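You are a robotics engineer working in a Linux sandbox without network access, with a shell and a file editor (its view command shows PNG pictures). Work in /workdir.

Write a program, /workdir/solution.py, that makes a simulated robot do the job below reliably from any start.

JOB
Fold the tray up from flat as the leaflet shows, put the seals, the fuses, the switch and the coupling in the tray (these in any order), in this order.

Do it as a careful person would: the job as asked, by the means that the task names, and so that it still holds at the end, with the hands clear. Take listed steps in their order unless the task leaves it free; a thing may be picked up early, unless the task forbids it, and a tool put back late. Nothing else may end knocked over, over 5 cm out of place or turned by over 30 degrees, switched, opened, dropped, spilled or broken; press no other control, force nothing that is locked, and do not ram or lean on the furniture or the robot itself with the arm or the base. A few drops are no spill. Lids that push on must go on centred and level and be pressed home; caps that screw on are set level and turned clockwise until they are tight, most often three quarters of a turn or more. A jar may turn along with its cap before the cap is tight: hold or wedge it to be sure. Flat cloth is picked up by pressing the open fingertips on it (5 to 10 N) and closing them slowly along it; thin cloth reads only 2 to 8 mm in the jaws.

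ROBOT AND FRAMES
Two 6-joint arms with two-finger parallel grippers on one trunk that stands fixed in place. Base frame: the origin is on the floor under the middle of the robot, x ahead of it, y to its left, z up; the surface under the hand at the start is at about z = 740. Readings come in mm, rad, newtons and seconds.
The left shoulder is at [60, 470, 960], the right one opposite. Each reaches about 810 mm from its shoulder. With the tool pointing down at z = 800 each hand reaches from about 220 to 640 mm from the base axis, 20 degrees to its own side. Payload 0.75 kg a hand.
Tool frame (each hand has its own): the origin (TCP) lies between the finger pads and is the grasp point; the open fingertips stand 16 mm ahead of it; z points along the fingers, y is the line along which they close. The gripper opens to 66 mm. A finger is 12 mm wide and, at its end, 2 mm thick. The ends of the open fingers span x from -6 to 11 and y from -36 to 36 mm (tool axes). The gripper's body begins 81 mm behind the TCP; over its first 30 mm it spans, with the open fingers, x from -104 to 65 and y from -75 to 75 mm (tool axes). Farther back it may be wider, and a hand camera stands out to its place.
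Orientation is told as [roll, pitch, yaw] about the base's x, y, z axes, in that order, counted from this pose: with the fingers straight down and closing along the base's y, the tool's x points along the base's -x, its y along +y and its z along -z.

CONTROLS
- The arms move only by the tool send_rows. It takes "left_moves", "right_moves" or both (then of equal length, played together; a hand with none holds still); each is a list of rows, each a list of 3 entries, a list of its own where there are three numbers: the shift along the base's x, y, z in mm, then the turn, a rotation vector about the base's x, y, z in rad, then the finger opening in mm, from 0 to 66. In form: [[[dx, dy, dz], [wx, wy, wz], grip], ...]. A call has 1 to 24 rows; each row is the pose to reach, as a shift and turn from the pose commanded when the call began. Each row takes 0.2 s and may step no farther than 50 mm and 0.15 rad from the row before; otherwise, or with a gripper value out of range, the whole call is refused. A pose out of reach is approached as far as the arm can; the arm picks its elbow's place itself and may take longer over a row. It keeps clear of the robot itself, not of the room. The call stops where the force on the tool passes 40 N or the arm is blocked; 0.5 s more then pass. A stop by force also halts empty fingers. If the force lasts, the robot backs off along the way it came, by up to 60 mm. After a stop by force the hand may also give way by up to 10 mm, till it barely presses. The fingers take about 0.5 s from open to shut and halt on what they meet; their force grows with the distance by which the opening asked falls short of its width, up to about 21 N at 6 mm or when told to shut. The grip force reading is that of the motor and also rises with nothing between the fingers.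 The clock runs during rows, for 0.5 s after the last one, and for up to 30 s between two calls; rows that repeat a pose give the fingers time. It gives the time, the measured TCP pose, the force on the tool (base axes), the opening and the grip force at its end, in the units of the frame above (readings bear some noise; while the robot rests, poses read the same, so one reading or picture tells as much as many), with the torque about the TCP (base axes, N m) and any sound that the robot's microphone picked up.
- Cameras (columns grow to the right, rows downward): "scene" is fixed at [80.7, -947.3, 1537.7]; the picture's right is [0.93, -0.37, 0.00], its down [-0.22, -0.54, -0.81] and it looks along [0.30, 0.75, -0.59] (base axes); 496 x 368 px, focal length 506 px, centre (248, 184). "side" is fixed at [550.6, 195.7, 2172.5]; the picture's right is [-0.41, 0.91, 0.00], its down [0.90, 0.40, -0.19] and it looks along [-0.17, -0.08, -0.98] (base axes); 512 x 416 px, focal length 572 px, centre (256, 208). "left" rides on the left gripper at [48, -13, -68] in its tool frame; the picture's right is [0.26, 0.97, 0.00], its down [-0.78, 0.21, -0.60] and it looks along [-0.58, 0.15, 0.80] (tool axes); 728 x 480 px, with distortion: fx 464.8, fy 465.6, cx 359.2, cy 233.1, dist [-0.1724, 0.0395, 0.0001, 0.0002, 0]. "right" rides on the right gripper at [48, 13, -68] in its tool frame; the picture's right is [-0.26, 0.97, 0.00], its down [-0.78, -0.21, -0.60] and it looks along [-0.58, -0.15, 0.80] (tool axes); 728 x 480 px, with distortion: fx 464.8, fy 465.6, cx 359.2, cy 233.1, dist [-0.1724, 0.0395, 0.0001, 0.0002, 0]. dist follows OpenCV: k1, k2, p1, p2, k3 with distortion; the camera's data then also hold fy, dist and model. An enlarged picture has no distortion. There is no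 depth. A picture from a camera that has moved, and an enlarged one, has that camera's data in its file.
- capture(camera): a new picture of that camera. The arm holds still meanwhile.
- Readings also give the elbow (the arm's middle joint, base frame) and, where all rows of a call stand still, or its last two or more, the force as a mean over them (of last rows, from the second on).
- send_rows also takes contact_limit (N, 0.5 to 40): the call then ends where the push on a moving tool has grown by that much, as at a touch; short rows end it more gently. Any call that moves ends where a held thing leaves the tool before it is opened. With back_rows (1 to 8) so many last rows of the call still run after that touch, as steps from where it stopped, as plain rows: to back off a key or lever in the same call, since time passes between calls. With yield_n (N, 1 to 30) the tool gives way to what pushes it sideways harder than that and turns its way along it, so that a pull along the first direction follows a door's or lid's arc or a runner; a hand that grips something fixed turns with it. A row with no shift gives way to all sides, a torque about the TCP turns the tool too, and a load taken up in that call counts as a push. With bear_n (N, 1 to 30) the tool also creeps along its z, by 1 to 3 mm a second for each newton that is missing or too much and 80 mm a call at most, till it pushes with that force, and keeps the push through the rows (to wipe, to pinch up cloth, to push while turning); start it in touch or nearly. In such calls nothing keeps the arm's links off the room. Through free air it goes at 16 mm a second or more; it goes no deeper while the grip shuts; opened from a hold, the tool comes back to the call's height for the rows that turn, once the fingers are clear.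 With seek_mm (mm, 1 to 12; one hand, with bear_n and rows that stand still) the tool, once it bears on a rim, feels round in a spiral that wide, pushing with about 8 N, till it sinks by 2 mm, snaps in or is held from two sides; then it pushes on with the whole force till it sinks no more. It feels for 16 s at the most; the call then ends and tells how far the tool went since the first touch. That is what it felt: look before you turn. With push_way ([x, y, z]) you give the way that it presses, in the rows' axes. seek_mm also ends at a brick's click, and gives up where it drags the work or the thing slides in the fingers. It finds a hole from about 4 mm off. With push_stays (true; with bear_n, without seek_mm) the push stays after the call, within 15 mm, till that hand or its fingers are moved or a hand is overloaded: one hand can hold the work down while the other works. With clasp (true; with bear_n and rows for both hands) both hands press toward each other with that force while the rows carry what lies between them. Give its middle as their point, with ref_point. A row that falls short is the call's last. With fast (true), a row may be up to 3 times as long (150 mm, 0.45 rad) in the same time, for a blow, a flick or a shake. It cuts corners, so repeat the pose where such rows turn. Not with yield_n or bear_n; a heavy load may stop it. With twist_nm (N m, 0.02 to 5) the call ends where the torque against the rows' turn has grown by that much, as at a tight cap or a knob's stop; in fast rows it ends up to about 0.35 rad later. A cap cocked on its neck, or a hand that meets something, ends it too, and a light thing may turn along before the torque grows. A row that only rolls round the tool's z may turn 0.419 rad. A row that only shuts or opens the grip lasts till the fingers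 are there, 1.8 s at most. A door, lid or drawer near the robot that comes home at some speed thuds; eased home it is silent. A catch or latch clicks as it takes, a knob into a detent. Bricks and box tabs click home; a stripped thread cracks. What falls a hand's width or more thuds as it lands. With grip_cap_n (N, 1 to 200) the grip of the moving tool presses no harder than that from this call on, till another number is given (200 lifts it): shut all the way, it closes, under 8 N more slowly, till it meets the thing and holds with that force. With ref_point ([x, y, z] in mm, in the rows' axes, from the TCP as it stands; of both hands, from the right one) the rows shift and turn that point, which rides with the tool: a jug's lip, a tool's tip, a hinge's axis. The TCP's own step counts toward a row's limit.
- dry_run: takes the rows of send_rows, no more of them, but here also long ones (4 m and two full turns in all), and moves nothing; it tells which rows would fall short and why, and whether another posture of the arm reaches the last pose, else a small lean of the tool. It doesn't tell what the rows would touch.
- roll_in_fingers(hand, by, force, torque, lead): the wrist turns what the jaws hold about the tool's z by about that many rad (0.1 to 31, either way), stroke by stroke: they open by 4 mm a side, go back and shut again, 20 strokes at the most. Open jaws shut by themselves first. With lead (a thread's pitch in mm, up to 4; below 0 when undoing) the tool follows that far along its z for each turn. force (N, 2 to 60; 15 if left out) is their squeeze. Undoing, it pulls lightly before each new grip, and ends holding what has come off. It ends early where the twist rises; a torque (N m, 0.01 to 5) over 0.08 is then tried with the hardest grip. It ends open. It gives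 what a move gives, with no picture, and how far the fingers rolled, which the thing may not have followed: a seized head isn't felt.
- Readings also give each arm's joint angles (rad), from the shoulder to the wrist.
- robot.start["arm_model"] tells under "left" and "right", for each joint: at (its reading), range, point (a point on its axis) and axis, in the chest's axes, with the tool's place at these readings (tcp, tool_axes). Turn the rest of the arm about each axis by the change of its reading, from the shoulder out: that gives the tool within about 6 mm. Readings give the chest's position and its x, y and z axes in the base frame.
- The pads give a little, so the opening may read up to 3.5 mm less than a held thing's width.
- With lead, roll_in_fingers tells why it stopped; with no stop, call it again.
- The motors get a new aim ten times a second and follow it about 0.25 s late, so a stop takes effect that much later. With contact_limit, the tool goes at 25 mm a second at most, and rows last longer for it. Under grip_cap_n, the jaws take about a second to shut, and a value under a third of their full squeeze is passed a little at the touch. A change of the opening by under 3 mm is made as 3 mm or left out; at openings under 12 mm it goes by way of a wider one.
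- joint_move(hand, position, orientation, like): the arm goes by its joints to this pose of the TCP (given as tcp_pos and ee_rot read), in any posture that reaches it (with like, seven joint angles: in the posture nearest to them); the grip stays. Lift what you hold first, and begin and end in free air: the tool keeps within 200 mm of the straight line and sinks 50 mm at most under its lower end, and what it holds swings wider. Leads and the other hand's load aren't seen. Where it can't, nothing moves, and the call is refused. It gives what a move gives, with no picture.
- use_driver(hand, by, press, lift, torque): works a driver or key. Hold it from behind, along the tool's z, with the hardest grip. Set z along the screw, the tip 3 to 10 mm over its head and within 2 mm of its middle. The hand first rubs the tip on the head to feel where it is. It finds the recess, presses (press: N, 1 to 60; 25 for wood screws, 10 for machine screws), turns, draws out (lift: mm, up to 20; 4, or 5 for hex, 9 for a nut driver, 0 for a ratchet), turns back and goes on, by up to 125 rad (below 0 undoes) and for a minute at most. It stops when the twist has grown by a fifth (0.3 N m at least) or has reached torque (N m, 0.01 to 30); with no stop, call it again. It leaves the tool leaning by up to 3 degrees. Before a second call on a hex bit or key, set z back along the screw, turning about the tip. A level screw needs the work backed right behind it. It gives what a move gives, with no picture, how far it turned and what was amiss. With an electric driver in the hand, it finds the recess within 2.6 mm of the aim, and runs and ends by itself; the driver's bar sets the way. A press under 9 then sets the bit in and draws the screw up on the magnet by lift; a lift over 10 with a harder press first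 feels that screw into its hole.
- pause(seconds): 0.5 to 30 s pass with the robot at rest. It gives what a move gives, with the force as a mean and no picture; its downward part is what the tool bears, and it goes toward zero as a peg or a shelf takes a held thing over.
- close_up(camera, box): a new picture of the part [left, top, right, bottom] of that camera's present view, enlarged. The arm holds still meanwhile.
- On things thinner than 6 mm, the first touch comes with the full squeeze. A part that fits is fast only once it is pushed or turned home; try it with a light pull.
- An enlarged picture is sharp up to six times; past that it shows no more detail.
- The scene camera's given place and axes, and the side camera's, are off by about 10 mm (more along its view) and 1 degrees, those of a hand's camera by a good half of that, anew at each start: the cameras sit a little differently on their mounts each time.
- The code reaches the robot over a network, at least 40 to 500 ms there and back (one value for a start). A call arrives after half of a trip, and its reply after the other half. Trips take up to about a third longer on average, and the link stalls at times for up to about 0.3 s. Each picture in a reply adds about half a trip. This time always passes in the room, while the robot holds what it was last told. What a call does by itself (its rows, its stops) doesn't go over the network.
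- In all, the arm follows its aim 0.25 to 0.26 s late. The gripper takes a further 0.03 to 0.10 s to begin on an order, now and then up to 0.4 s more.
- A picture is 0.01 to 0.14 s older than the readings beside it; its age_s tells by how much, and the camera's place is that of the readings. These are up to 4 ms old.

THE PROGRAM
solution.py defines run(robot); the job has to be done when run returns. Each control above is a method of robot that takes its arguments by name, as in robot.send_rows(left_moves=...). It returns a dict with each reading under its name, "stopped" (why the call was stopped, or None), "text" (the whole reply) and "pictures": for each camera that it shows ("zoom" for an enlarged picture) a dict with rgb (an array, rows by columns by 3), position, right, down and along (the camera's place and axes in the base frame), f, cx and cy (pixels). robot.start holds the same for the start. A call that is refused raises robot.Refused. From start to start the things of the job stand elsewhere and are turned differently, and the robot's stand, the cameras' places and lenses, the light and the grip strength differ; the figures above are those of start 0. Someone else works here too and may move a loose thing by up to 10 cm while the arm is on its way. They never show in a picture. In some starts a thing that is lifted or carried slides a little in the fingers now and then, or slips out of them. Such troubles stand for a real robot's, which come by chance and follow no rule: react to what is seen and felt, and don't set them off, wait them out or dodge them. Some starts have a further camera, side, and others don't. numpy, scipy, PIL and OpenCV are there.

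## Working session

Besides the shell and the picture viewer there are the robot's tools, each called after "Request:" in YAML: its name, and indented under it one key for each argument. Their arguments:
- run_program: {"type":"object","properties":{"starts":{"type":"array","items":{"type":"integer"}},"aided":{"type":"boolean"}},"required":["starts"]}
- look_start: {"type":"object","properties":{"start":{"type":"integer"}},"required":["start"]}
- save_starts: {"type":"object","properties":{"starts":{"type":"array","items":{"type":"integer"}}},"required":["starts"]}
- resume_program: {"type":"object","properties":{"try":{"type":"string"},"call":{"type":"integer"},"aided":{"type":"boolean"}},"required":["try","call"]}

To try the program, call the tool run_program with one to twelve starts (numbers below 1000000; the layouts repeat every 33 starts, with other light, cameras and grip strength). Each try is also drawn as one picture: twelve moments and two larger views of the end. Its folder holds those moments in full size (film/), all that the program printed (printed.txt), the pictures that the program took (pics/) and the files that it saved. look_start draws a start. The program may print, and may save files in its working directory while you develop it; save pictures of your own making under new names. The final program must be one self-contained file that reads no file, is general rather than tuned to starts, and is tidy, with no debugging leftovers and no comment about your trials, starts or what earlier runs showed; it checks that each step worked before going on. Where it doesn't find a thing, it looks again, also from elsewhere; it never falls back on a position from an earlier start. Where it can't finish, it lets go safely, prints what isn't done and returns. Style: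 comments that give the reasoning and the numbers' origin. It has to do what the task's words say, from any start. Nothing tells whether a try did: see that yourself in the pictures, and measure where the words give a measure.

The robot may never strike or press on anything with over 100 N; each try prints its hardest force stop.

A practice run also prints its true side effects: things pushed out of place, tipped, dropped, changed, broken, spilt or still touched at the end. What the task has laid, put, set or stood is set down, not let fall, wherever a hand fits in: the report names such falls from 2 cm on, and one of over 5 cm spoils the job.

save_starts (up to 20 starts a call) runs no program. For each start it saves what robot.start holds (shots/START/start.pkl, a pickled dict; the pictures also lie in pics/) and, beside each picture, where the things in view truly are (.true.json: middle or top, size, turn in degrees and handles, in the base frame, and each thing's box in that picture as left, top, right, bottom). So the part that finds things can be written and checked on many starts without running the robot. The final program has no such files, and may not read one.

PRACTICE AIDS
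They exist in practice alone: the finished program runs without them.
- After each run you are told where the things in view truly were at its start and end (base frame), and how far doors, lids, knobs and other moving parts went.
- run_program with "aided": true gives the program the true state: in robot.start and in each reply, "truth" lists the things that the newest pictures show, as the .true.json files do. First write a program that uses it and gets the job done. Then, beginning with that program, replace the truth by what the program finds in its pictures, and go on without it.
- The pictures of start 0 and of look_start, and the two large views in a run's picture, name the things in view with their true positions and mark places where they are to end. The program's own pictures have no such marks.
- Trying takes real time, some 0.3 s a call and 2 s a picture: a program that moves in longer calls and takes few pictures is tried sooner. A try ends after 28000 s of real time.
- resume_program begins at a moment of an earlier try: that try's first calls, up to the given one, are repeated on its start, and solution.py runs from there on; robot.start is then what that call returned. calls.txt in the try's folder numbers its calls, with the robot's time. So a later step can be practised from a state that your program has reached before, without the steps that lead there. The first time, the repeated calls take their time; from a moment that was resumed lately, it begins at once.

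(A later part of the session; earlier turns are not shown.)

```bash
cd /workdir && cat src/dev.py e.py mock.py last.sh g1.py; cat ed.py
```

```text
import pickle,time,base64
np.set_printoptions(precision=1,suppress=True,linewidth=170)
LOG=open('log.txt','w')
def say(*a): print(*a,file=LOG,flush=True)
TRUTH={}
def truth_of(r):
    for t in r.get('truth',[]) or []: TRUTH[t['name']]=t
def true_tray():
    t=TRUTH; c=t['tray']['centre']; return Frame(c[0],c[1],wrap(rad(t['tray']['yaw']+90),np.pi))
def true_folds(tray,T=None):
    f={}; T=T or TRUTH
    for s,a in((1,'back'),(-1,'front')):
        f['wall',s]=T.get(f'tray {a} wall',{}).get('now',0)
        for e,b in((1,'left'),(-1,'right')):
            f['ear',s,e]=T.get(f'tray {b} {a} ear',{}).get('now',0)
            for k,n in(('outer','outer wall'),('top','wall top'),('inner','inner wall')): f[k,e]=T.get(f'tray {b} {n}',{}).get('now',0)
    return tray.folded(f)
def short(name): return name[0][0]+''.join('+' if s>0 else '-' for s in name[1:])
def state(tray): return '%.1f %.1f %.1f '%(*tray.numbers[:2],deg(tray.yaw))+' '.join('%s=%.0f'%(short(n),deg(a)) for n,a in tray.folds.items() if abs(a)>.02)
class Counter:
    def __init__(s,r,n): s.r=r; s.n=n; s.t=0; s.start=r.start; s.Refused=r.Refused; truth_of(r.start)
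    def __getattr__(s,k):
        f=getattr(s.r,k)
        def g(**kw):
            s.n+=1; r=f(**kw); truth_of(r); s.t=r.get("t",s.t)
            F=[norm(r.get(h+'_wrist_force',0)) for h in('left','right')]
            if max(F)>33: say('   force call',s.n,'%.0f %.0f'%tuple(F))
            if r.get('stopped'): say('   !! STOP call',s.n,k,r['stopped'])
            for l in r['text'].split('\n'):
                if "short" in l or "heard" in l or "out of reach" in l: say('   !! call',s.n,l[:200])
            return r
        return g
def pack(v): return dict(data={k:(cv2.imencode('.png',x)[1] if k=='rgb' else x) for k,x in v.data.items()},arm=v.arm.name,q=v.q,errors=v.arm.errors,white=v.arm.white)
def unpack(d,arms=None):
    a=arms[d['arm']] if arms else Arm(d['arm']); a.q,a.errors,a.white=d['q'],d['errors'],d['white']
    return View({**d['data'],'rgb':cv2.imdecode(d['data']['rgb'],1)},a,a.q)
def keep(name,views,**more): pickle.dump(dict(views=[pack(v) for v in views],truth=dict(TRUTH),**more),open(name+'.vw','wb'))
def felt(arm):
    "force that the hand puts on things, from how far the joints lie behind their aims"
    q=arm.q; lo,hi=arm.slack(q); tau=(arm.aim-q-(lo+hi)/2)*STIFFNESS; w=1/((hi-lo)/2*STIFFNESS)
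    pts=np.array([p+R@(arm.goal.at+TIP*UP) for p,R in map(arm.forward,q+np.vstack([np.zeros(6),1e-5*np.eye(6)]))]); J=(pts[1:]-pts[0])/1e-5
    return np.linalg.lstsq(J*w[:,None],tau*w,rcond=None)[0]
def tell(rig,arm,tray,tag=''):
    g=arm.goal; say('  ',tag,arm.name[0],'at',tray.local(arm.where(g.at)),'want',tray.local(g.point),'felt',tray.R.T@felt(arm),'gap',arm.gap)
def peek(rig,arm,box=(0,0,728,480)):
    r=rig.robot.close_up(camera=arm.name,box=list(box))
    return ' '.join('%s=%.1f'%(''.join(w[0] for w in v['name'].split()[1:]),v['now']) for v in sorted(r.get('truth',[]),key=lambda v:v['name']) if 'now' in v and abs(v['now'])>.3)+' @%s'%[v['centre'] for v in r.get('truth',[]) if v['name']=='tray']

import builtins
def print(*a,**k): builtins.print(*a,**k) if k else say("PRINT",*a)
def fr(f): return (f.numbers,f.folds)
def unfr(t): return Frame(*t[0],t[1])
class Stop(Exception): pass
J=[]
def aided(): return 'tray' in TRUTH and J[0].gauge is not None
def gauged():
    t=true_tray(); a,b=J[0].gauge; R=rot_z(a[2]-b[2]); p=vec(*a[:2],0)+R@(t.origin*(1,1,0)-vec(*b[:2],0))
    return true_folds(Frame(p[0],p[1],t.yaw+a[2]-b[2]))
def diff(t,true):
    d=t.numbers-true.numbers
    return 'err %.1f %.1f %.1f '%(d[0],d[1],deg(d[2]))+' '.join('%s true %.0f'%(short(n),deg(true.folds[n])) for n in t.folds if abs(t.folds[n]-true.folds[n])>rad(7))
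track0,calibrate0,do0,gh0,ch0=track,calibrate,Step.do,Grip.holds,Carry.holds
def track(views,guesses):
    t,share=track0(views,guesses); true=gauged() if aided() else None; b=guesses[-1]
    keep('look%d'%J[0].rig.robot.n,views,before=fr(b),after=fr(guesses[0]),true=true and fr(true),step='x',got=fr(t))
    say('    %.0f %.0f %.0f'%(*t.numbers[:2],deg(t.yaw)),' '.join('%s=%.0f'%(short(n),deg(a)) for n,a in t.folds.items() if abs(a-b.folds[n])>rad(4)),'| %.2f'%share,diff(t,true) if true and (norm(t.origin-true.origin)>2 or max(abs(t.folds[n]-true.folds[n]) for n in t.folds)>rad(7)) else ''); return t,share
def calibrate(arms,sightings,tray):
    r=calibrate0(arms,sightings,tray); keep('cal%d'%J[0].rig.robot.n,[x.view for x in sightings]); say('cal',len(sightings),'worst %.2f %.1f'%(max(x.miss for x in sightings),r[1]),'err %.1f'%max(abs(a.errors/ERROR_SIZES).max() for a in arms))
    if 'tray' in TRUTH: J[0].gauge=r[0].numbers,true_tray().numbers; say('  gauge',r[0].numbers-true_tray().numbers)
    return r
def do(step,rig): say('%d'%rig.robot.n,step.name,step.strokes[0].arm.name[0],'%.0f'%step.score); do0(step,rig)
Step.do=do
def logged(f):
    def g(s):
        r=f(s)
        if not r: say('   no hold at call',J[0].rig.robot.n,'gap',s.arm.gap)
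        return r
    return g
Grip.holds,Carry.holds=logged(gh0),logged(ch0)
ca0,ar0=came_along,EarGrip.arrive
def came_along(before,now,point):
    spots = BENCH_MAP[norm(BENCH_MAP - point, axis=-1) < 55]
    was = before.sample(before.votes(before.card), before.pixels(spots))
    say('    along %.2f stayed %.2f'%tuple(was @ now.sample(now.votes(now.card), view.pixels(spots))/(was@was) for view in (before, now))); return ca0(before,now,point)
def arrive(s,rig):
    z=s.pose.point[2]; ar0(s,rig); say('    touch %.1f, at %.1f'%(s.pose.point[2]-z,s.arm.where(s.pose.at)[2]-s.pose.point[2]))
EarGrip.arrive=arrive
pw0=Pull.work
def pull(s,rig): say('   pull',s.arm.name[0],s.part.base.round(),'to',s.spot.round(),'z',s.start.R[:,2]); pw0(s,rig)
Pull.work=pull
class Dev(Job):
    UNTIL=None; gauge=None
    def survey(s):
        if 'CK' in globals(): return s.restore(min((pickle.loads(base64.b64decode(c)) for c in CK),key=lambda d:sum(norm(a.q-x['goal_q']) for a,x in zip(s.rig.arms,d['arms']))+1e-3*abs(d.get('t',0)-s.rig.robot.start['t'])))
        Job.survey(s); L=s.rig.room.leaflet
        say('blank',state(s.tray),'leaflet',L[0][:2],'%.0f'%deg(np.arctan2(L[1][0,0],-L[1][1,0])),'spots',len(s.bench),'place %.0f'%s.place.origin[0])
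        for p in s.parts:
            if p.base is None or p.name in TRUTH and norm(p.base[:2]-TRUTH[p.name]['centre'][:2])>18+10*(p.name=='switch'): say('  BAD',p.name,p.base)
    def overview(s,again=False):
        v=Job.overview(s,again); keep('survey%d'%s.rig.robot.n,v); say('   overview',again); return v
    def fold_further(s): s.begin(); Job.fold_further(s)
    def pack(s,p): s.begin(); Job.pack(s,p)
    def begin(s):
        r=s.rig; n=r.robot.n
        if s.UNTIL is not None:
            s.UNTIL-=1
            if s.UNTIL<0: raise Stop
        d=dict(n=n,t=r.robot.t,arms=[dict(errors=a.errors,white=a.white,aim=a.aim,goal_q=a.goal_q,lag=a.lag,goal=vars(a.goal)) for a in r.arms],tray=fr(s.tray),place=fr(s.place),bench=s.bench,leaflet=r.room.leaflet,
               parts=[vars(p) for p in s.parts],packed=[p.name for p in s.packed],gauge=s.gauge,truth=dict(TRUTH),clicked=s.clicked,pressed=s.pressed)
        pickle.dump(d,open('ck%d.pk'%n,'wb'))
    def restore(s,d):
        r=s.rig; r.robot.n=d['n']
        for a,x in zip(r.arms,d['arms']):
            vars(a).update(x); a.goal=Pose((0,0,0),np.eye(3)); vars(a.goal).update(x['goal'])
        s.tray,s.place,s.bench,r.room.leaflet,s.gauge=unfr(d['tray']),unfr(d['place']),d['bench'],d['leaflet'],d['gauge']; TRUTH.update(d['truth'])
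        s.clicked={e:bool(c) for e,c in d['clicked'].items()}; s.pressed=d.get('pressed') or {e:int(s.tray.shut(e)) for e in SIGNS}
        for p,x in zip(s.parts,d['parts']): vars(p).update(x)
        s.packed=[p for p in s.parts if p.name in d['packed']]; s.note_room()
    def move_part(s,part,*a):
        n,b=s.rig.robot.n,part.base
        try: Job.move_part(s,part,*a)
        finally: say('%d move'%n,part.name,b.round(),'->',part.base.round())
run0=run
def run(robot):
    global Job0
    job=Dev(Counter(robot,0)); J.append(job); t0=time.time()
    if 'setup' in globals(): setup(job)
    try: job.do()
    except Failed as e: say('FAILED',e)
    except Stop: pass
    say('undone',job.undone(),'calls',job.rig.robot.n,'t %.0f real %.0f'%(job.rig.robot.t,time.time()-t0))
"""Kinematic stand-in, only to check reach and syntax of solution.py offline. usage: mock.py layout"""
import sys,os,runpy,pickle,base64,numpy as np,time
os.makedirs('/tmp/mk%s'%sys.argv[1],exist_ok=True); os.chdir('/tmp/mk%s'%sys.argv[1])
G=runpy.run_path('/workdir/solution.py'); g=G['run'].__globals__
from scipy.spatial.transform import Rotation as Rot
N=int(sys.argv[1]) if len(sys.argv)>1 else 28
T=pickle.load(open('/workdir/truth33.pkl','rb'))[N]
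class M:
    class Refused(Exception): pass
    def __init__(s):
        s.st=pickle.load(open('/workdir/shots/%s/start.pkl'%N,'rb')); s.arms={h:g['Arm'](h) for h in('left','right')}; s.t=0; s.n=0
        s.P={h:(np.array(s.st[h+'_tcp_pos']),Rot.from_euler('xyz',s.st[h+'_ee_rot']).as_matrix()@g['FINGERS_DOWN']) for h in s.arms}; s.g={h:66 for h in s.arms}
        if 'CK' in g:
            d=pickle.loads(base64.b64decode(g['CK'][0]))
            for h,a in zip(s.arms,d['arms']): s.P[h]=s.arms[h].forward(a['aim'])
        s.start=s.rep(); s.start['pictures']=s.st['pictures']; s.start['truth']=list(T.values())
    def rep(s):
        r=dict(stopped=None,text='heard: click',t=s.t,truth=[]); s.n+=1
        for h,(p,R) in s.P.items():
            q=s.arms[h].inverse(p,R)
            if JOB and JOB[0].rig.arms[h=='right'].goal_q is not None and h in s.moved: q=s.moved[h]; p,R=s.arms[h].forward(q)
            r.update({h+'_tcp_pos':p.tolist(),h+'_ee_rot':Rot.from_matrix(R@g['FINGERS_DOWN']).as_euler('xyz').tolist(),h+'_joint angles':np.insert(q,2,0).tolist(),h+'_finger_gap':s.g[h],h+'_finger_force':0,h+'_wrist_force':[0,0,0],h+'_torque':[0,0,0]})
        return r
    moved={}
    def send_rows(s,**k):
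        fr=sys._getframe(3)
        for h in s.arms:
            rows=k.get(h+'_moves')
            if rows:
                pp,RR=np.zeros(3),np.eye(3)
                for d,w,gap in rows:
                    R=g['turn'](w)
                    assert np.linalg.norm(d-pp)<=50 and np.linalg.norm(g['rotvec'](R@RR.T))<=.15 and 0<=gap<=66,'row refused'
                    pp,RR=np.array(d),R
                s.P[h]=(s.P[h][0]+pp,RR@s.P[h][1]); s.g[h]=58 if gap==0 else gap; n=len(rows)
                if 'batch' in fr.f_locals: s.moved[h]=[v[2] for a,v in fr.f_locals['batch'][-1].items() if a.name==h][0]
        s.t+=.2*n+.8; return s.rep()
    def joint_move(s,hand,position,orientation,like=None): s.moved.pop(hand,0); s.P[hand]=(np.array(position),Rot.from_euler('xyz',orientation).as_matrix()@g['FINGERS_DOWN']); return s.rep()
    def pause(s,seconds): return s.rep()
    def capture(s,camera): r=s.rep(); r['pictures']=s.st['pictures']; return r
    def close_up(s,camera,box): r=s.rep(); r['pictures']={'zoom':s.st['pictures'][camera]}; return r
g['MOCK']=True; g['came_along']=lambda *a:False; JOB=[]
def find(p,views,tray,within=0):
    if p.base is None: p.base=np.array([*T[p.name]['centre'][:2],740.]); p.yaw=np.radians(T[p.name]['yaw']); p.base-=14*(p.name=='switch')*g['rot_z'](p.yaw)[:,0]
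    return True
g['Part'].find=find; g['Grip'].holds=g['Carry'].holds=lambda s:True
g['find_leaflet']=lambda v:pickle.load(open('/workdir/leaf33.pkl','rb'))[N]
g['slide_to_fit']=lambda *a:g['true_tray'](); g['card_share']=lambda *a:1; g['track0']=lambda v,gs:(gs[0],1)
class S:
    miss=0
    def __init__(s,v,t): s.view=v
g['Sighting']=S; g['calibrate']=lambda a,s,t:(t,0); g['keep']=lambda *a,**k:0
g['bare_bench']=lambda v:np.array([(x,y,740.) for x in range(300,540,15) for y in range(-510,511,15)])
_i=g['Job'].__init__
def init(s,r): _i(s,r); JOB.append(s)
g['Job'].__init__=init
m=M(); G['run'](m); print(open('log.txt').read() if len(sys.argv)<3 else ''.join(l for l in open('log.txt') if 'PRINT' in l or 'pull' in l or 'FAIL' in l or ' move ' in l and '743' not in l),end=''); print(N,'mock ok: calls',m.n,'t %.0f'%m.t)
cd /workdir; n=$(ls -d runs/*/ | tail -1 | cut -c6-8); for d in runs/${1:-$n}_*/; do echo "== $d"; cut -c1-170 $d/log.txt; done
import pickle,sys,glob,re
for r in sys.argv[1:]:
    print(r)
    for f in sorted(glob.glob(r+'/look*.vw'),key=lambda f:int(re.findall(r'look(\d+)',f)[0])):
        T=pickle.load(open(f,'rb'))['truth']
        print(' ',re.findall(r'look(\d+)',f)[0],' '.join('%s=%.0f'%(''.join(w[0] for w in n.split()[1:]),v['now']) for n,v in sorted(T.items()) if 'now' in v and abs(v['now'])>2))
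def sub(f,*pairs):
    f=f if f.startswith('/') else '/workdir/src/'+f
    s=open(f).read()
    for a,b in zip(pairs[::2],pairs[1::2]):
        assert a in s,(f,a[:70]); s=s.replace(a,b)
    open(f,'w').write(s)
def between(f,a,b,new):
    f=f if f.startswith('/') else '/workdir/src/'+f
    s=open(f).read(); i=s.index(a); j=s.index(b,i) if b else len(s)
    open(f,'w').write(s[:i]+new+s[j:])
```

```bash
cd /workdir && cat src/40_vision.py src/55_track.py
```

```text
# ---------------------------------------------------------------- pictures

def bench_colour(rgb):
    """The bench is the coolest of the large bright things in a picture from high up."""
    pixels = rgb[::4, ::4].reshape(-1, 3)
    light = pixels.mean(1)
    pixels = pixels[light > 0.6 * np.percentile(light, 80)]
    warmth = (pixels[:, 0] - pixels[:, 2]) / pixels.sum(1)
    low, high = np.percentile(warmth, (8, 25))
    return np.median(pixels[(warmth >= low) & (warmth <= high)], 0)


def grown(mask, size):
    return cv2.dilate(mask.astype(np.uint8), np.ones((size, size)))


class View:
    """A hand camera's picture, balanced so that the bench is grey. The camera's place follows from
    the arm's calibration."""

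    def __init__(self, picture, arm, q):
        self.data, self.arm, self.q = picture, arm, q
        p, R = arm.forward(self.q)
        axes = Rotation.from_matrix(np.column_stack([picture[k] for k in ("right", "down", "along")])).as_matrix()
        self.mount = R.T @ (picture["position"] - p) - TIP * UP, R.T @ axes
        self.place, self.axes = self.pose_with(arm.errors)

        rgb = cv2.GaussianBlur(picture["rgb"].astype(np.float32), (0, 0), 0.7)
        if arm.white is None:
            arm.white = bench_colour(rgb)
        rgb /= arm.white
        self.rgb = rgb / np.percentile(rgb.mean(-1)[::4, ::4], 80).astype(np.float32)
        self.light = self.rgb.mean(-1)
        red, green, blue = self.rgb.transpose(2, 0, 1)
        # Red less blue is high on the card's face, and low on the bench and on the card's dark cut edges.
        self.brown = red - blue
        warmth = self.brown / (self.light + 0.05)
        self.warm = cv2.blur(warmth, (5, 5)) > 0.08   # paper and the floor are a little warmer than the bench
        # Card in the shade looks warmer than card in the light, and the black hands look a little warm too.
        self.card = (warmth > np.interp(self.light, (0.3, 0.6), (0.6, 0.33))) & (green - blue > 0.2 * self.brown)
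        dark = ((self.light < 0.42) & ~self.card & (np.ptp(self.rgb, axis=-1) < 0.2)).astype(np.uint8)
        self.hidden = grown(cv2.morphologyEx(dark, cv2.MORPH_OPEN, np.ones((15, 15))), 11) > 0

    def free(self):
        return (~self.hidden).astype(np.float32)

    def slopes(self):
        """How fast, per pixel to the right and downward, the red changes for its size."""
        red = np.log(cv2.GaussianBlur(self.rgb[..., 0] + np.maximum(self.brown, 0), (0, 0), 1.3) + 0.15)
        return np.gradient(red)[::-1]

    def card_map(self):
        return self.sample(self.votes(self.card), self.pixels(BENCH_MAP))

    def pose_with(self, errors):
        tip, R = self.arm.true_tool(self.q, errors)
        return tip + R @ (self.mount[0] + errors[6:9]), R @ turn(errors[9:12]) @ self.mount[1]

    def pixels(self, points, pose=None):
        """Pixels of points in the base frame (far off the picture for those behind the camera)."""
        d, (place, axes) = self.data, pose or (self.place, self.axes)
        c = (points - place) @ axes
        depth = np.maximum(c[..., 2], 1e-3)
        x, y = c[..., 0] / depth, c[..., 1] / depth
        k, r = d["dist"], np.minimum(x * x + y * y, 1.6)
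        f = 1 + k[0] * r + k[1] * r * r + k[4] * r ** 3
        x, y = x * f + 2 * k[2] * x * y + k[3] * (r + 2 * x * x), y * f + k[2] * (r + 2 * y * y) + 2 * k[3] * x * y
        return np.stack([d["cx"] + d["f"] * x, d["cy"] + d["fy"] * y], -1)

    def on_plane(self, pixels, z):
        d = self.data
        K = np.array([[d["f"], 0, d["cx"]], [0, d["fy"], d["cy"]], [0, 0, 1]])
        xy = cv2.undistortPoints(np.asarray(pixels, float).reshape(-1, 1, 2), K, vec(*d["dist"]))[:, 0]
        rays = np.c_[xy, np.ones(len(xy))] @ self.axes.T
        return self.place + rays * ((z - self.place[2]) / np.minimum(rays[:, 2:], -1e-3))

    def shadow(self, points, z):
        """Where the lines of sight through these points meet a level plane."""
        return self.place[:2] + (points - self.place)[..., :2] * (self.place[2] - z) / np.maximum(self.place[2] - points[..., 2:], 1)

    def sample(self, image, pixels, outside=0.0):
        """The image's values at these pixels."""
        return map_coordinates(image, [pixels[..., 1] - 0.5, pixels[..., 0] - 0.5], np.float32, order=1, cval=outside)

    def votes(self, mask):
        """1 where the mask holds, -1 where it doesn't, 0 where a hand is in the way."""
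        return np.where(self.hidden, 0, 2 * mask.astype(np.float32) - 1)


# ---------------------------------------------------------------- the tray in pictures

CELL = 3.0
BENCH_MAP = np.stack(np.meshgrid(np.arange(60, 840, CELL), np.arange(-600, 600, CELL), TABLE + CARD, indexing="ij"), -1)[:, :, 0]


def silhouette(view, tray):
    """The cells of the bench's map that the tray covers as seen from this camera."""
    mask = np.zeros(BENCH_MAP.shape[:2], np.float32)
    for name, corners in SHAPES.items():
        cells = (view.shadow(tray.on(name, np.c_[corners, np.full(len(corners), CARD / 2)]), TABLE + CARD) - BENCH_MAP[0, 0, :2]) / CELL
        cv2.fillConvexPoly(mask, np.round(cells[:, ::-1] * 16).astype(np.int32), 1, shift=4)
    return mask


def card_share(views, tray):
    """The share of the tray's area, as far as it is in sight, that looks like card."""
    seen = np.concatenate([view.card_map[silhouette(view, tray) > 0] for view in views])
    return (seen > 0).sum() / max((seen != 0).sum(), 500)


def came_along(before, now, point):
    """Whether the card round a point has kept its place in a moving hand's pictures, and not its place on the bench."""
    spots = BENCH_MAP[norm(BENCH_MAP - point, axis=-1) < 55]
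    was = before.sample(before.votes(before.card), before.pixels(spots))
    along, stayed = (was @ now.sample(now.votes(now.card), view.pixels(spots)) for view in (before, now))
    return along > stayed


def slide_to_fit(views, tray, reach, turns):
    """Slide the tray by up to `reach` mm and turn it by each of these degrees till it covers most of what
    looks like card and least of what doesn't."""
    n = int(reach / CELL)
    padded = [np.pad(view.card_map, n) for view in views]
    best = -np.inf, None
    for angle in turns:
        turned = tray.moved(0, 0, rad(angle))
        scores = sum(cv2.matchTemplate(m, silhouette(view, turned), cv2.TM_CCORR) for view, m in zip(views, padded))
        if scores.max() > best[0]:
            best = scores.max(), turned.moved(*CELL * (vec(*np.unravel_index(scores.argmax(), scores.shape)) - n), 0)
    return best[1]


def outline_of(corners, slot=False):
    """Points 3 mm apart along a panel's sides, each with the way out of the card."""
    rows = []
    for a, b in zip(corners, np.roll(corners, -1, 0)):
        out = unit([b[1] - a[1], a[0] - b[0]])
        out *= np.sign(out @ (a - corners.mean(0))) * (-1 if slot else 1)
        rows += [(*(a + (b - a) * t), 0, *out, 0) for t in np.arange(1.5, norm(b - a) - 1, 3) / norm(b - a)]
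    return np.array(rows)


def cut_edges(name):
    """A panel's outline less its creases."""
    rows = outline_of(SHAPES[name])
    for other, (parent, crease, out) in CREASES.items():
        if name in (other, parent):
            rows = rows[abs((rows[:, :3] - crease) @ out) > 0.6]
    if name and name[0] == "inner":   # the tabs are left out
        rows = rows[(abs(rows[:, 1]) < INNER_EDGE - 1) | (abs(abs(rows[:, 0]) - 35) > 14)]
    return rows


SLOTS = np.vstack([outline_of(vec((21.1, 99.7), (21.1, 104.4), (48.7, 104.4), (48.7, 99.7)) * mirror, True)
                   for mirror in itertools.product(SIGNS, SIGNS)])
BLANK_EDGES = np.vstack([cut_edges(name) for name in CREASES] + [SLOTS]) + (0, 0, CARD, 0, 0, 0)
# Slots and slits are too fine and too close to other edges to be searched for from afar.
BLANK_FINE = (abs(BLANK_EDGES[:, 0]) < 72) & (abs(BLANK_EDGES[:, 1]) < 170)


def nearest_falls(view, points, outs, alongs, reach, pose=None):
    """Search across edges, `reach` pixels either way, for where the card's colour falls off most.
    Returns the pixels found, the normals there, and the size of the fall (0 where hidden)."""
    uv, out, along = (view.pixels(points + d, pose) for d in (0, outs, alongs))
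    normals = (along - uv)[:, ::-1] * (1, -1)
    normals *= (np.sign((normals * (out - uv)).sum(1)) / (norm(normals, axis=1) + 1e-9))[:, None]
    steps = np.arange(-reach - 1, reach + 1.01, 0.5)
    profile = view.sample(view.brown, uv[:, None] + steps[:, None] * normals[:, None], np.nan)
    fall, steps = np.nan_to_num(profile[:, :-4] - profile[:, 4:]), steps[2:-2]
    i, rows = np.clip(fall.argmax(1), 1, len(steps) - 2), np.arange(len(uv))
    a, b, c = fall[rows, i - 1], fall[rows, i], fall[rows, i + 1]
    found = uv + (steps[i] + 0.5 * np.clip((a - c) / np.minimum(a - 2 * b + c, -1e-6) / 2, -1, 1))[:, None] * normals
    return found, normals, np.where(view.sample(view.free, found) < 0.99, 0, b)


FALL = 0.1  # a fifth of the lit card's red less blue


# ---------------------------------------------------------------- calibration

# What the task says of the errors: joints some degrees, camera mounts about 6 mm and 0.6 degrees.
ERROR_SIZES = vec(0.02, 0.01, 0.01, 0.05, 0.03, 0.03, 6, 6, 6, 0.012, 0.012, 0.012, 1.5, 1.5, 1.5, 0.003, 0.003, 0.003)


class Sighting:
    """A camera's pose against the flat blank, and the open fingertips in the same picture."""

    def __init__(self, view, tray):
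        self.view, self.miss = view, np.inf
        tray = slide_to_fit([view], tray, 70, range(-12, 13, 3))
        x = np.zeros(6)

        def pose(x):
            return view.place + x[:3], turn(x[3:]) @ view.axes
        for reach in (30, 20, 12, 6, 3, 2):
            edges = BLANK_EDGES[~BLANK_FINE] if reach > 10 else BLANK_EDGES
            points, outs = tray.at(edges[:, :3]), tray.way(edges[:, 3:])
            found, normals, fall = nearest_falls(view, points, outs, np.cross(UP, outs), reach, pose(x))
            points, found, normals = (a[fall > FALL] for a in (points, found, normals))
            if len(points) < 25:
                return
            prior = max(1, reach / 4) / vec(20, 20, 20, 0.08, 0.08, 0.08)
            fit = least_squares(lambda x: np.r_[((view.pixels(points, pose(x)) - found) * normals).sum(1), x * prior], x,
                                loss="cauchy", f_scale=max(0.4, reach / 6), x_scale=[1, 1, 1, 0.005, 0.005, 0.005])
            x = fit.x
        # The camera's pose in the tray's frame, and a weight that tells how well each part of it is known.
        self.place, self.axes = tray.local(pose(x)[0]), tray.R.T @ pose(x)[1]
        J = fit.jac[:-6] @ np.kron(np.eye(2), tray.R)
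        floor = np.diag(vec(0.3, 0.3, 0.3, 0.0015, 0.0015, 0.0015) ** 2)
        self.weight = np.linalg.cholesky(np.linalg.inv(np.linalg.inv(J.T @ J + np.diag(prior ** 2) / 100) + floor)).T
        self.miss = np.median(abs(fit.fun[:-6]))
        self.tips = [self.fingertip(side) for side in SIGNS]

    def tip_pixels(self, side, errors):
        corners = vec((-1.1, 33, 0), (9.1, 33, 0), (9.1, 35, 0)) * (1, side, 1)
        return self.view.pixels(corners, (self.view.mount[0] + errors[6:9], turn(errors[9:12]) @ self.view.mount[1]))

    def fingertip(self, side):
        """Five directions round a fingertip in the picture, and how far the finger reaches in each."""
        a, b, _ = self.tip_pixels(side, np.zeros(18))
        along = unit(b - a)
        across = -side * vec(along[1], -along[0]) * np.sign(along[1])
        ways = np.array([np.cos(t) * across + np.sin(t) * along for t in rad(vec(75, 45, 15, -8, -22))])
        dark = cv2.morphologyEx((self.view.light < 0.48).astype(np.uint8), cv2.MORPH_OPEN, np.ones((3, 3)))
        labels = cv2.connectedComponents(dark)[1]
        half = np.array_split(labels, 2, axis=1)[side > 0]
        pixels = np.argwhere(labels == np.bincount(half[half > 0], minlength=1).argmax())[:, ::-1] + 0.5
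        pixels = pixels[norm(pixels - (a + b) / 2, axis=1) < 110]
        return ways, (pixels @ ways.T).max(0, initial=-1e3)

    def tip_misses(self, errors):
        return np.concatenate([(self.tip_pixels(side, errors) @ ways.T).max(0) - reach
                               for side, (ways, reach) in zip(SIGNS, self.tips)])

    def pose_miss(self, tray, errors):
        place, axes = self.view.pose_with(errors)
        return self.weight @ np.r_[tray.local(place) - self.place, rotvec(tray.R.T @ axes @ self.axes.T)]


def calibrate(arms, sightings, tray):
    """Fit both arms' errors and the blank's place to the sightings. Returns that place, and the
    worst sighting's miss in units of what it should be."""
    def state(x):
        return tray.moved(*x[:3] * (10, 10, 0.05)), dict(zip(arms, x[3:].reshape(2, 18) * ERROR_SIZES))

    def misses(x):
        frame, errors = state(x)
        tips = [np.median([s.tip_misses(errors[arm]) for s in sightings if s.view.arm is arm], 0) / 0.6 for arm in arms]
        return np.concatenate([s.pose_miss(frame, errors[s.view.arm]) for s in sightings] + tips + [x[:3] / 3, x[3:]])
    fit = least_squares(misses, np.zeros(39), loss="soft_l1", f_scale=2)
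    frame, errors = state(fit.x)
    for arm in arms:
        arm.errors = errors[arm]
    return frame, np.sqrt((fit.fun[:6 * len(sightings)].reshape(-1, 6) ** 2).mean(1)).max()
# ---------------------------------------------------------------- following the tray as it is folded

def sides_of(corners):
    """A convex panel as the normals of its sides, and how far out along them it reaches."""
    normals = (np.roll(corners, -1, 0) - corners)[:, ::-1] * (1, -1)
    normals *= np.sign((normals * (corners - corners.mean(0))).sum(1))[:, None]
    return normals, (normals * corners).sum(1)


def border_of(name):
    """Points 6 mm apart round a panel: place, way out of the card, and whether the card is cut there."""
    rows, cut = outline_of(SHAPES[name])[::2], cut_edges(name)
    rows = np.c_[rows, (abs(rows[:, None] - cut).sum(-1) < 0.01).any(1)]
    return rows if name else np.vstack([rows, np.c_[SLOTS[::2], np.ones(len(SLOTS[::2]))]])


SIDES = {name: sides_of(corners) for name, corners in SHAPES.items()}
BORDERS = {name: border_of(name) for name in SHAPES}
BORDER_PANELS = np.concatenate([[i] * len(rows) for i, rows in enumerate(BORDERS.values())])
BORDER_ROWS = np.vstack(list(BORDERS.values()))


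def first_card(panels, eye, points):
    """How far along the line of sight to each point (1 is at the point) there first is card."""
    first = np.full(len(points), np.inf)
    for (normals, reach), R, shift in zip(SIDES.values(), *panels):
        start, rays = (eye - shift) @ R, (points - eye) @ R
        t = (CARD / 2 - start[2]) / (rays[:, 2] + 1e-9)
        inside = ((start[:2] + t[:, None] * rays[:, :2]) @ normals.T <= reach).all(1)
        first = np.where(inside & (t > 0), np.minimum(first, t), first)
    return first


class Outline:
    """The borders of those faces of the panels that are turned to a camera."""

    def __init__(self, view, tray):
        self.view, self.panels = view, tray.panels()
        R, shift = (a[BORDER_PANELS] for a in self.panels)
        normals = R[:, :, 2]
        self.flat = BORDER_ROWS[:, :3] + np.outer(((view.place - shift) * normals).sum(1) > CARD / 2, CARD * UP)
        self.points = self.placed(self.panels, slice(None))
        self.outs = np.einsum("nij,nj->ni", R, BORDER_ROWS[:, 3:6])
        self.alongs = np.cross(normals, self.outs)
        self.sights = (view.place - self.points) / norm(view.place - self.points, axis=1)[:, None]
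        self.facing = abs((self.sights * normals).sum(1))
        self.seen = first_card(self.panels, view.place, self.points) > 0.99

    def placed(self, panels, which):
        R, shift = (a[BORDER_PANELS[which]] for a in panels)
        return shift + np.einsum("nij,nj->ni", R, self.flat[which])

    def sharp(self):
        """Where the card's colour must fall off: against the bench, and at cut edges that face the camera."""
        open_ = np.isinf(first_card(self.panels, self.view.place, self.points + 5 * self.outs))
        cut = (BORDER_ROWS[:, 6] > 0) & ((self.outs * self.sights).sum(1) > 0.3)
        # A cut across the flutes is half card-coloured, so against the bench its far rim is the edge that shows.
        self.flat[:, 2] = np.where(open_ & cut & (abs(BORDER_ROWS[:, 3]) > 0.7), CARD - self.flat[:, 2], self.flat[:, 2])
        self.points = self.placed(self.panels, slice(None))
        return np.flatnonzero(self.seen & (self.facing > 0.12) & (open_ | cut))

    def support(self):
        """How many mm of these borders run along an edge in the picture, less those that don't."""
        view, points = self.view, self.points[self.seen]
        uv = view.pixels(points)
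        along = view.pixels(points + self.alongs[self.seen]) - uv
        length = norm(along, axis=1)
        gx, gy = (view.sample(g, uv) for g in view.slopes)
        across = (abs(gx * along[:, 1] - gy * along[:, 0]) - abs(gx * along[:, 0] + gy * along[:, 1])) / (length + 1e-9)
        weight = 6 * np.minimum(length, 1) * view.sample(view.free, uv) * np.where(BORDER_ROWS[self.seen, 6] > 0, 1, 0.5)
        return weight @ (np.clip(across / 0.03, 0, 1) - 0.5)


def agreement(views, tray):
    """How well a tray fits the pictures, in mm of edge; a band of 10 mm that is rightly taken for card counts like an edge."""
    return sum(Outline(view, tray).support() + (view.card_map * silhouette(view, tray)).sum() * CELL ** 2 / 10 for view in views)


def fit_edges(views, tray, reaches):
    """Move the tray, and turn its panels a little, till its sharp borders lie on the pictures' edges."""
    # A panel that lies flat, or belongs to an end that is shut, has no play.
    loose = vec(*[0.003 if abs(angle) < 0.03 or name[0] != "wall" and tray.shut(name[-1]) else 0.1 for name, angle in tray.folds.items()])
    first, x = tray, np.zeros(3 + len(loose))

    def changed(x):
        return Frame(*first.numbers + x[:3], dict(zip(first.folds, vec(*first.folds.values()) + x[3:] * loose)))
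    for reach in reaches:
        matches = []
        for view in views:
            outline = Outline(view, changed(x))
            which = outline.sharp()
            found, normals, fall = nearest_falls(view, outline.points[which], outline.outs[which], outline.alongs[which], reach)
            matches.append((outline, *(a[fall > 0.6 * FALL] for a in (which, found, normals))))

        def misses(x):
            panels = changed(x).panels()
            return np.concatenate([((outline.view.pixels(outline.placed(panels, which)) - found) * normals).sum(1)
                                   for outline, which, found, normals in matches] + [x[:3] / (20, 20, 0.2), 1.5 * x[3:]])
        x = least_squares(misses, x, loss="soft_l1", f_scale=max(0.5, reach / 8), x_scale=[1, 1, 0.01] + [0.2] * len(loose), max_nfev=8).x
    return changed(x)


def fold_options(tray):
    """Groups of other ways in which the panels may stand."""
    for side in SIGNS:
        yield [{("wall", side): a} for a in range(0, 106, 5)]
    for end in SIGNS:
        if not tray.shut(end):
            for side in SIGNS:
                angles = range(-60, 111, 5) if tray.angle("wall", side) > 45 else range(-20, 31, 4)
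                yield [{("ear", side, end): a} for a in angles]
        if min(tray.angle("wall", side) for side in SIGNS) > 45:
            names = ("outer", end), ("top", end), ("inner", end)
            straight, curled = [(a, 0, 0) for a in range(0, 60, 4)], itertools.product((45, 52, 59), (20, 40, 55), (10, 35, 60))
            yield [dict(zip(names, a)) for a in (*straight, *curled)] + [end_folds(end, HOME)]


def track(views, guesses):
    """The tray that fits the pictures best, starting from each guess; and the share of its area that looks like card."""
    fits = []
    for guess in guesses:
        tray = slide_to_fit(views, guess, 130, range(-30, 31, 3))
        tray = fit_edges(views, tray, (12, 6, 3))
        score = agreement(views, tray)
        for options in fold_options(tray):
            scores = [agreement(views, tray.folded(option)) for option in options]
            if max(scores) > score + 10:
                tray, score = tray.folded(options[np.argmax(scores)]), max(scores)
        tray = fit_edges(views, tray, (5, 3, 2))
        fits.append((agreement(views, tray), tray))
    tray = max(fits, key=lambda fit: fit[0])[1]
    return tray, card_share(views, tray)
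```

```bash
cd /workdir && cat src/45_things.py src/70_parts.py; cat g5.py
```

```text
# ---------------------------------------------------------------- the leaflet and the parts

def sheet_axes(yaw):
    """Along the lower edge, up the sheet and out of it, for an A3 leaflet that leans back by 30 degrees."""
    return rot_z(yaw) @ np.column_stack([(0, -1, 0), (0.5, 0, 0.866), (-0.866, 0, 0.5)])


def find_leaflet(views):
    """The place at which points on the sheet's lower part look like paper, and points round it like bench."""
    inside = [(u, v, 0) for u in np.linspace(-202, 202, 13) for v in (10, 45, 110)] + [(u * 202, v, 0) for u in SIGNS for v in (25, 75, 150)]
    beside = [(u * w, v, 0) for u in SIGNS for w in (218, 240) for v in (25, 75, 110, 150)]
    before = [(u, -0.5 * d, 0.866 * d) for u in np.linspace(-200, 200, 13) for d in (8, 22)]
    points, signs = vec(*inside, *beside, *before), np.r_[[1] * len(inside), [-1] * len(beside + before)]
    votes = [cv2.blur(view.votes(view.warm) * ~view.card, (5, 5)) for view in views]
    best = vec(620, 0, 0)
    for spans, steps in (((170, 330, 0.8), (14, 30, 0.08)), ((15, 30, 0.08), (3, 5, 0.016))):
        xs, ys, yaws = (middle + np.arange(-span, span + step / 2, step) for middle, span, step in zip(best, spans, steps))
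        places = np.array([(x, y, TABLE + 2) for x in xs for y in ys])
        scores = np.array([sum(view.sample(vote, view.pixels(places[:, None] + points @ sheet_axes(yaw).T)) for view, vote in zip(views, votes)) * signs
                           for yaw in yaws])
        i, j = np.unravel_index(np.clip(scores, -2, 2).sum(-1).argmax(), scores.shape[:2])
        best = vec(*places[j, :2], yaws[i])
    return places[j], sheet_axes(yaws[i])


def inside(tray, point):
    return (abs(tray.local(point)[:2]) < (HALF_WIDTH, HALF_LENGTH)).all()


class Part:
    """A part that lies on the bench or in the tray. `BODY` is the length, width and height of its coloured box,
    whose colour has `RATIO` times as much in one channel as in the others."""

    CHANNEL, RATIO, BODY, LENGTH = None, None, None, None

    def __init__(self, name):
        self.name, self.base, self.yaw = name, None, 0.0   # base: the middle of the box's underside
        self.body, self.fallen = self.BODY, False          # one that has fallen may lie on its side

    @property
    def width(self):
        return self.body[1]

    @property
    def height(self):
        return self.body[2]

    def distance(self, points):
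        p = (points - self.base - self.height / 2 * UP) @ rot_z(self.yaw)
        return norm(np.maximum(abs(p) - vec(self.LENGTH, self.width, self.height) / 2, 0), axis=-1)

    def footprint(self):
        shares = np.linspace(-0.5, 0.5, 7)
        return self.base + vec(*itertools.product(shares * self.LENGTH, shares * self.width, [5])) @ rot_z(self.yaw).T

    def put(self, base, yaw):
        """The part as it would lie there."""
        other = copy.copy(self)
        other.base, other.yaw = base, yaw
        return other

    def grip_yaws(self):
        return self.yaw, self.yaw + np.pi

    def find(self, views, tray, within):
        """Take the best sighting in the arms' reach, if it fits `within` so many mm, as the part's place. Returns whether there was one."""
        seen = [(miss, vec(*middle, floor), yaw, body) for floor in (TABLE, TABLE + CARD) for view in views
                for miss, middle, yaw, body in self.sightings(view, floor) if miss < within and 170 < middle[0] < 760 and abs(middle[1]) < 600
                and inside(tray, vec(*middle, floor)) == (floor > TABLE)]
        if seen:
            _, self.base, self.yaw, self.body = min(seen, key=lambda s: s[0])
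        return bool(seen)

    def sightings(self, view, floor):
        """For each blob of the part's colour: how badly (mm) the box's outline fits it, and how the box then lies."""
        own, others = view.rgb[..., self.CHANNEL], np.delete(view.rgb, self.CHANNEL, -1).max(-1)
        mask = cv2.morphologyEx((own > self.RATIO * others + 0.03).astype(np.uint8), cv2.MORPH_OPEN, np.ones((2, 2)))
        count, labels, stats, _ = cv2.connectedComponentsWithStats(grown(mask, 7))
        ways = np.array([(np.cos(a), np.sin(a)) for a in np.arange(24) * np.pi / 12])
        z = floor + self.BODY[2] / 2
        for label in range(1, count):
            if stats[label, 4] < 300:
                continue
            hull = cv2.convexHull(np.argwhere((labels == label) & (mask > 0))[:, ::-1].astype(np.int32))[:, 0] + 0.5
            outline = view.on_plane(hull, z)[:, :2]
            reach, middle = (outline @ ways.T).max(0), (outline.min(0) + outline.max(0)) / 2
            if np.ptp(outline, axis=0).max() > 2.5 * self.BODY[0]:
                continue
            for body in (self.BODY, self.BODY[[0, 2, 1]])[:1 + self.fallen]:
                corners = vec(*itertools.product((-0.5, 0.5), (-0.5, 0.5), (0, 1))) * body

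                def misses(x):
                    return (view.shadow(vec(*x[:2], floor) + corners @ rot_z(x[2]).T, z) @ ways.T).max(0) - reach
                fit = min((least_squares(misses, (*middle, yaw), x_scale=(1, 1, 0.03)) for yaw in (0, 1, 2)), key=lambda fit: fit.cost)
                yield np.sqrt(np.mean(fit.fun ** 2)), fit.x[:2], fit.x[2], body


class Seals(Part):
    CHANNEL, RATIO, BODY, LENGTH = 2, 1.3, vec(70, 45, 22), 70


class Fuses(Part):
    CHANNEL, RATIO, BODY, LENGTH = 1, 1.25, vec(55, 34, 20), 55


class Switch(Part):
    """Its head stands out 28 mm from one end of the red body; there is room left for it at both."""

    CHANNEL, RATIO, BODY, LENGTH = 0, 2.0, vec(45, 28, 22.5), 101


class Coupling(Part):
    """As grey as the bench, but with a dark bore in its top and an orange spider that shows at its side."""

    BODY, LENGTH = vec(34, 34, 30), 34

    def grip_yaws(self):
        return np.arange(8) * np.pi / 4

    def sightings(self, view, floor):
        red, green, blue = view.rgb.transpose(2, 0, 1)
        orange = np.argwhere((red > 1.55 * green + 0.02) & (green > 1.35 * blue) & (red > 0.3))[:, ::-1] + 0.5
        if not len(orange):
            return
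        spider = view.on_plane(orange, floor + 15)[:, :2]
        around = cv2.morphologyEx(view.light, cv2.MORPH_CLOSE, np.ones((41, 41)))
        count, labels, stats, middles = cv2.connectedComponentsWithStats((view.light < 0.45 * around).astype(np.uint8))
        ring = np.array([(np.cos(a), np.sin(a), 0) for a in np.arange(16) * np.pi / 8])
        for label in np.flatnonzero((stats[:, 4] > 12) & (stats[:, 4] < 1500)):
            middle = view.on_plane(middles[label] + 0.5, floor + self.BODY[2])[0]
            bore, face = (view.sample(view.light, view.pixels(middle + np.vstack([r * ring for r in radii]))) for radii in ((1, 3), (8, 11, 14)))
            near = (norm(spider - middle[:2], axis=1) < 26).sum()
            if near >= 3 and bore.max() < 0.7 * face.min():
                yield 10 * face.std() / face.mean() + 2 * bore.mean() / face.mean(), middle[:2], 0.0, self.BODY


def find_bench(views):
    """Returns the x of the bench's front edge, which runs about square to the robot, and the spots
    within easy reach round which the bench is bare for 65 mm in the pictures that show them."""
    votes = 0
    for view in views:
        grey = (np.ptp(view.rgb, axis=-1) < 0.2 * view.light) & (view.light > 0.45) & ~view.warm
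        votes = votes + view.sample(view.votes(grey), view.pixels(BENCH_MAP))
    bare = cv2.medianBlur((votes > 0).astype(np.uint8), 5)
    # Coming from the robot, the bench begins with the first 45 mm that are bare; the blank hides less than half of the edge.
    begins = cv2.erode(bare, np.ones((15, 1)), anchor=(0, 0))[:, abs(BENCH_MAP[0, :, 1]) < 480].argmax(0)
    clear = cv2.distanceTransform(bare, cv2.DIST_L2, 3) * CELL
    spots = BENCH_MAP[::5, ::5][clear[::5, ::5] > 65] - CARD * UP
    return BENCH_MAP[int(np.median(begins)), 0, 0], spots[(spots[:, 0] > 270) & (spots[:, 0] < 540) & (abs(spots[:, 1]) < 520)]
# ---------------------------------------------------------------- moving the parts

# Places in the tray (which is 130 by 200 mm inside), each part lying across it. They leave 15 mm for a finger
# between two parts, and 30 mm at the ends, where the finger has grown thick by the height of the wall.
PLACES = {"seals": (3, 45), "switch": (2, -7), "fuses": (25, -54), "coupling": (-29, -54)}


class Carry(Stroke):
    """The jaws take a part across its width, and set it down with its middle at `spot`, turned by `spin`."""

    SQUEEZE = 9.0  # N: ten times a part's weight, and light enough for a carton
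    touches = False

    def __init__(self, arm, part, yaw, lean, play, spot, spin, height, card):
        self.arm, self.part, self.spot, self.spin = arm, part, spot, spin
        pads = max(part.height - 11, 11) * UP
        R = rot_z(yaw) @ rot_y(lean) @ FINGERS_DOWN
        self.pick = Pose(part.base + pads, R, part.width + play, (4, 0, -4))
        self.place = Pose(spot + pads, rot_z(spin) @ R, part.width + 6, self.pick.at)
        self.way = []
        for t in np.linspace(0, 1, 6):
            point = self.pick.point + t * (self.place.point - self.pick.point)
            self.way.append(Pose((*point[:2], TABLE + height + pads[2]), rot_z(t * spin) @ R, part.width, self.pick.at))
        self.keys = [aimed_at(part.base + part.height / 2 * UP, R, 125), self.pick] + self.way + [self.place]
        self.card = [card] * len(self.keys)
        self.cost = 25 * abs(lean) + abs(spin) + (20 - play) / 3

    def holds(self):
        return self.part.width - 5 < self.arm.gap < self.part.width + 3

    def work(self, rig):
        arm, part = self.arm, self.part
        rig.move({arm: [self.way[0].but(gap=self.pick.gap), self.pick.but(24 * UP)]})
        rig.settle(arm, 1.0)
        rig.move({arm: self.pick.but(8 * UP)}, 6)
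        if arm.where(self.pick.at)[2] < arm.goal.point[2] + 3.5:   # else a finger has come down on something
            rig.move({arm: self.pick}, 4)
            rig.move({arm: [self.pick.but(gap=0)] * 7}, grip_cap_n=self.SQUEEZE)
        if not self.holds():
            rig.move({arm: [arm.goal.but(gap=self.pick.gap)] * 3 + [self.way[0].but(gap=self.pick.gap)]}, 15)
            return
        try:
            rig.move({arm: [pose.but(gap=0) for pose in [self.pick.but(10 * UP)] + self.way]}, 16)
            rig.move({arm: self.place.but(34 * UP, 0)}, 12)
            rig.settle(arm, 1.0, axes=(0, 1))
            rig.move({arm: [self.place.but(6 * UP, 0), self.place.but(gap=0), self.place.but(gap=0, push=-3 * UP)]}, 5)
        except Failed:
            part.fallen = True
            if self.holds():   # not to be let fall
                rig.shift(arm, (self.pick.point[2] - 5 - arm.where(self.pick.at)[2]) * UP, 0, contact_limit=12)
            raise
        held = self.holds()
        part.fallen |= not held
        rig.move({arm: [self.place] * 3 + [self.place.but(30 * UP)]}, 8)
        rig.move({arm: self.way[-1].but(25 * UP, self.place.gap)})
        if held:
            part.base, part.yaw = self.spot, part.yaw + self.spin


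def places(part, tray, others):
    """Spots in the tray for a part: its own first, then others, as far as no other part is in the way."""
    own, play = vec(*PLACES[part.name]), HALF_WIDTH - 10 - part.LENGTH / 2
    spare = sorted(itertools.product((0, play, -play), range(-66, 67, 12)), key=lambda spot: norm(spot - own))
    spots = [tray.at(*spot, CARD) for spot in (own, *spare)]
    return [spot for spot in spots if all(other.distance(part.put(spot, tray.yaw).footprint()).min() > 4 for other in others)]


def carries(arm, part, spot, goal, height, card):
    """Ways to bring a part to a spot so that it lies at the yaw `goal`, either way round, its underside `height` over the bench on the way."""
    options = []
    for yaw in part.grip_yaws():
        least = wrap(goal - yaw, np.pi)
        options += [Carry(arm, part, yaw, lean, play, spot, spin, height, card) for spin in (least, least - np.sign(least) * np.pi)
                    for lean in (0, 0.25, -0.25, 0.5, -0.5) for play in (20, 8)]
    return options


class Pull(Stroke):
    """Where no grip reaches a part, the shut fingertips, which can lean any way, press on its top and draw it along the bench."""

    PRESS = 7.0  # N: enough to be sure of the touch in spite of the joints' friction
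    touches = False

    def __init__(self, arm, part, spot, lean, roll, card):
        self.arm, self.part, self.spot = arm, part, spot
        out = part.base - arm.shoulder
        # At the end of its reach the hand has to lean far; it rights itself as the part comes nearer, or the wrist would stretch.
        gained = max(norm(out) - norm(spot - arm.shoulder), 0)
        seeing, first, last = (looking(np.arctan2(out[1], out[0]), a, roll) for a in (min(lean, 0.5), lean, max(lean - gained / 220, min(lean, 0.4))))
        self.start, self.end = (Pose(base + part.height * UP, R, 0, (lowest_corner(first), 0, 0)) for base, R in ((part.base, first), (spot, last)))
        self.keys = [aimed_at(self.start.point, seeing, 125), self.start.but(30 * UP),
                     *(pose.but(push=-self.PRESS * UP) for pose in (self.start, self.end)), self.end.but(70 * UP)]
        self.card, self.cost = [card] * len(self.keys), 15 * abs(lean) + abs(roll)

    def work(self, rig):
        arm = self.arm
        rig.move({arm: [self.keys[1], self.start.but(10 * UP)]})
        rig.settle(arm, 1.5)
        rig.move({arm: [self.start, self.keys[2]]}, 3)
        rig.move({arm: self.keys[3]}, 6)
        rig.move({arm: [self.end, self.end.but(8 * UP)]}, 3)
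        rig.move({arm: self.keys[4]})
        self.part.base = self.spot


def pulls(arm, part, spot, card):
    return [Pull(arm, part, spot, lean, roll, card) for lean in (-0.4, -0.2, 0, 0.25, 0.5, 0.7, 0.8, 0.9, 1.0, 1.1)
            for roll in (0, np.pi / 2, -np.pi / 2, np.pi)]


def plan_move(rig, tray, part, spots, yaw, height):
    """A stroke that carries a part to the first of these spots that a hand can serve, or else pulls it to where one can."""
    def choose(options, *arguments):
        _, strokes = max((rig.choose(options(arm, *arguments, rig.room.card)) for arm in rig.arms), key=lambda choice: choice[0])
        return strokes and strokes[0]
    for spot in spots[:12]:
        if carry := choose(carries, part, spot, yaw, height):
            return carry
    things = np.vstack([tray.on(name, RIMS[name]) for name in SHAPES] + [other.footprint() for other in rig.room.parts])
    for length, angle in itertools.product((45, 80, 120, 160, 210) if spots else (), np.arange(12) * np.pi / 6):
        way = [part.put(part.base + t * length * rot_z(angle)[:, 0], part.yaw) for t in (0.25, 0.5, 0.75, 1)]
        spot = way[-1].base
        # Not toward the bench's edges; and as it may lag, a grip has to reach it after three quarters of the way.
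        if (spot[0] >= min(part.base[0], 400) and abs(spot[1]) <= max(abs(part.base[1]), 420)
                and min(step.distance(things).min() for step in way) > 8
                and all(choose(carries, step, spots[0], yaw, height) for step in way[2:]) and (pull := choose(pulls, part, spot))):
            return pull
    raise OutOfReach(f"neither hand gets at the {part.name}")
import pickle,sys,glob,re
exec(open('solution.py').read()); print=builtins.print
for f in sorted(glob.glob('runs/*/survey1[0-9].vw')):
    s=int(re.findall(r'start(\d+)',f)[0])
    d=pickle.load(open(f,'rb')); cks=glob.glob(f[:f.rindex('/')]+'/ck*.pk')
    arms=None
    if cks:
        c=pickle.load(open(cks[0],'rb'))
        for v in d['views']: v['errors']=c['arms'][v['arm']=='right']['errors']
    views=[unpack(v) for v in d['views']]
    votes=0
    for view in views:
        grey = (np.ptp(view.rgb, axis=-1) < 0.2 * view.light) & (view.light > 0.45) & ~view.warm
        votes = votes + view.sample(view.votes(grey), view.pixels(BENCH_MAP))
    bare = cv2.medianBlur((votes > 0).astype(np.uint8), 5)
    b=cv2.erode(bare, np.ones((15, 1)), anchor=(0, 0))[:, abs(BENCH_MAP[0, :, 1]) < 480].argmax(0)*3+60
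    print(s%33,s,bool(cks),find_bench(views)[0],b[5::20])
```

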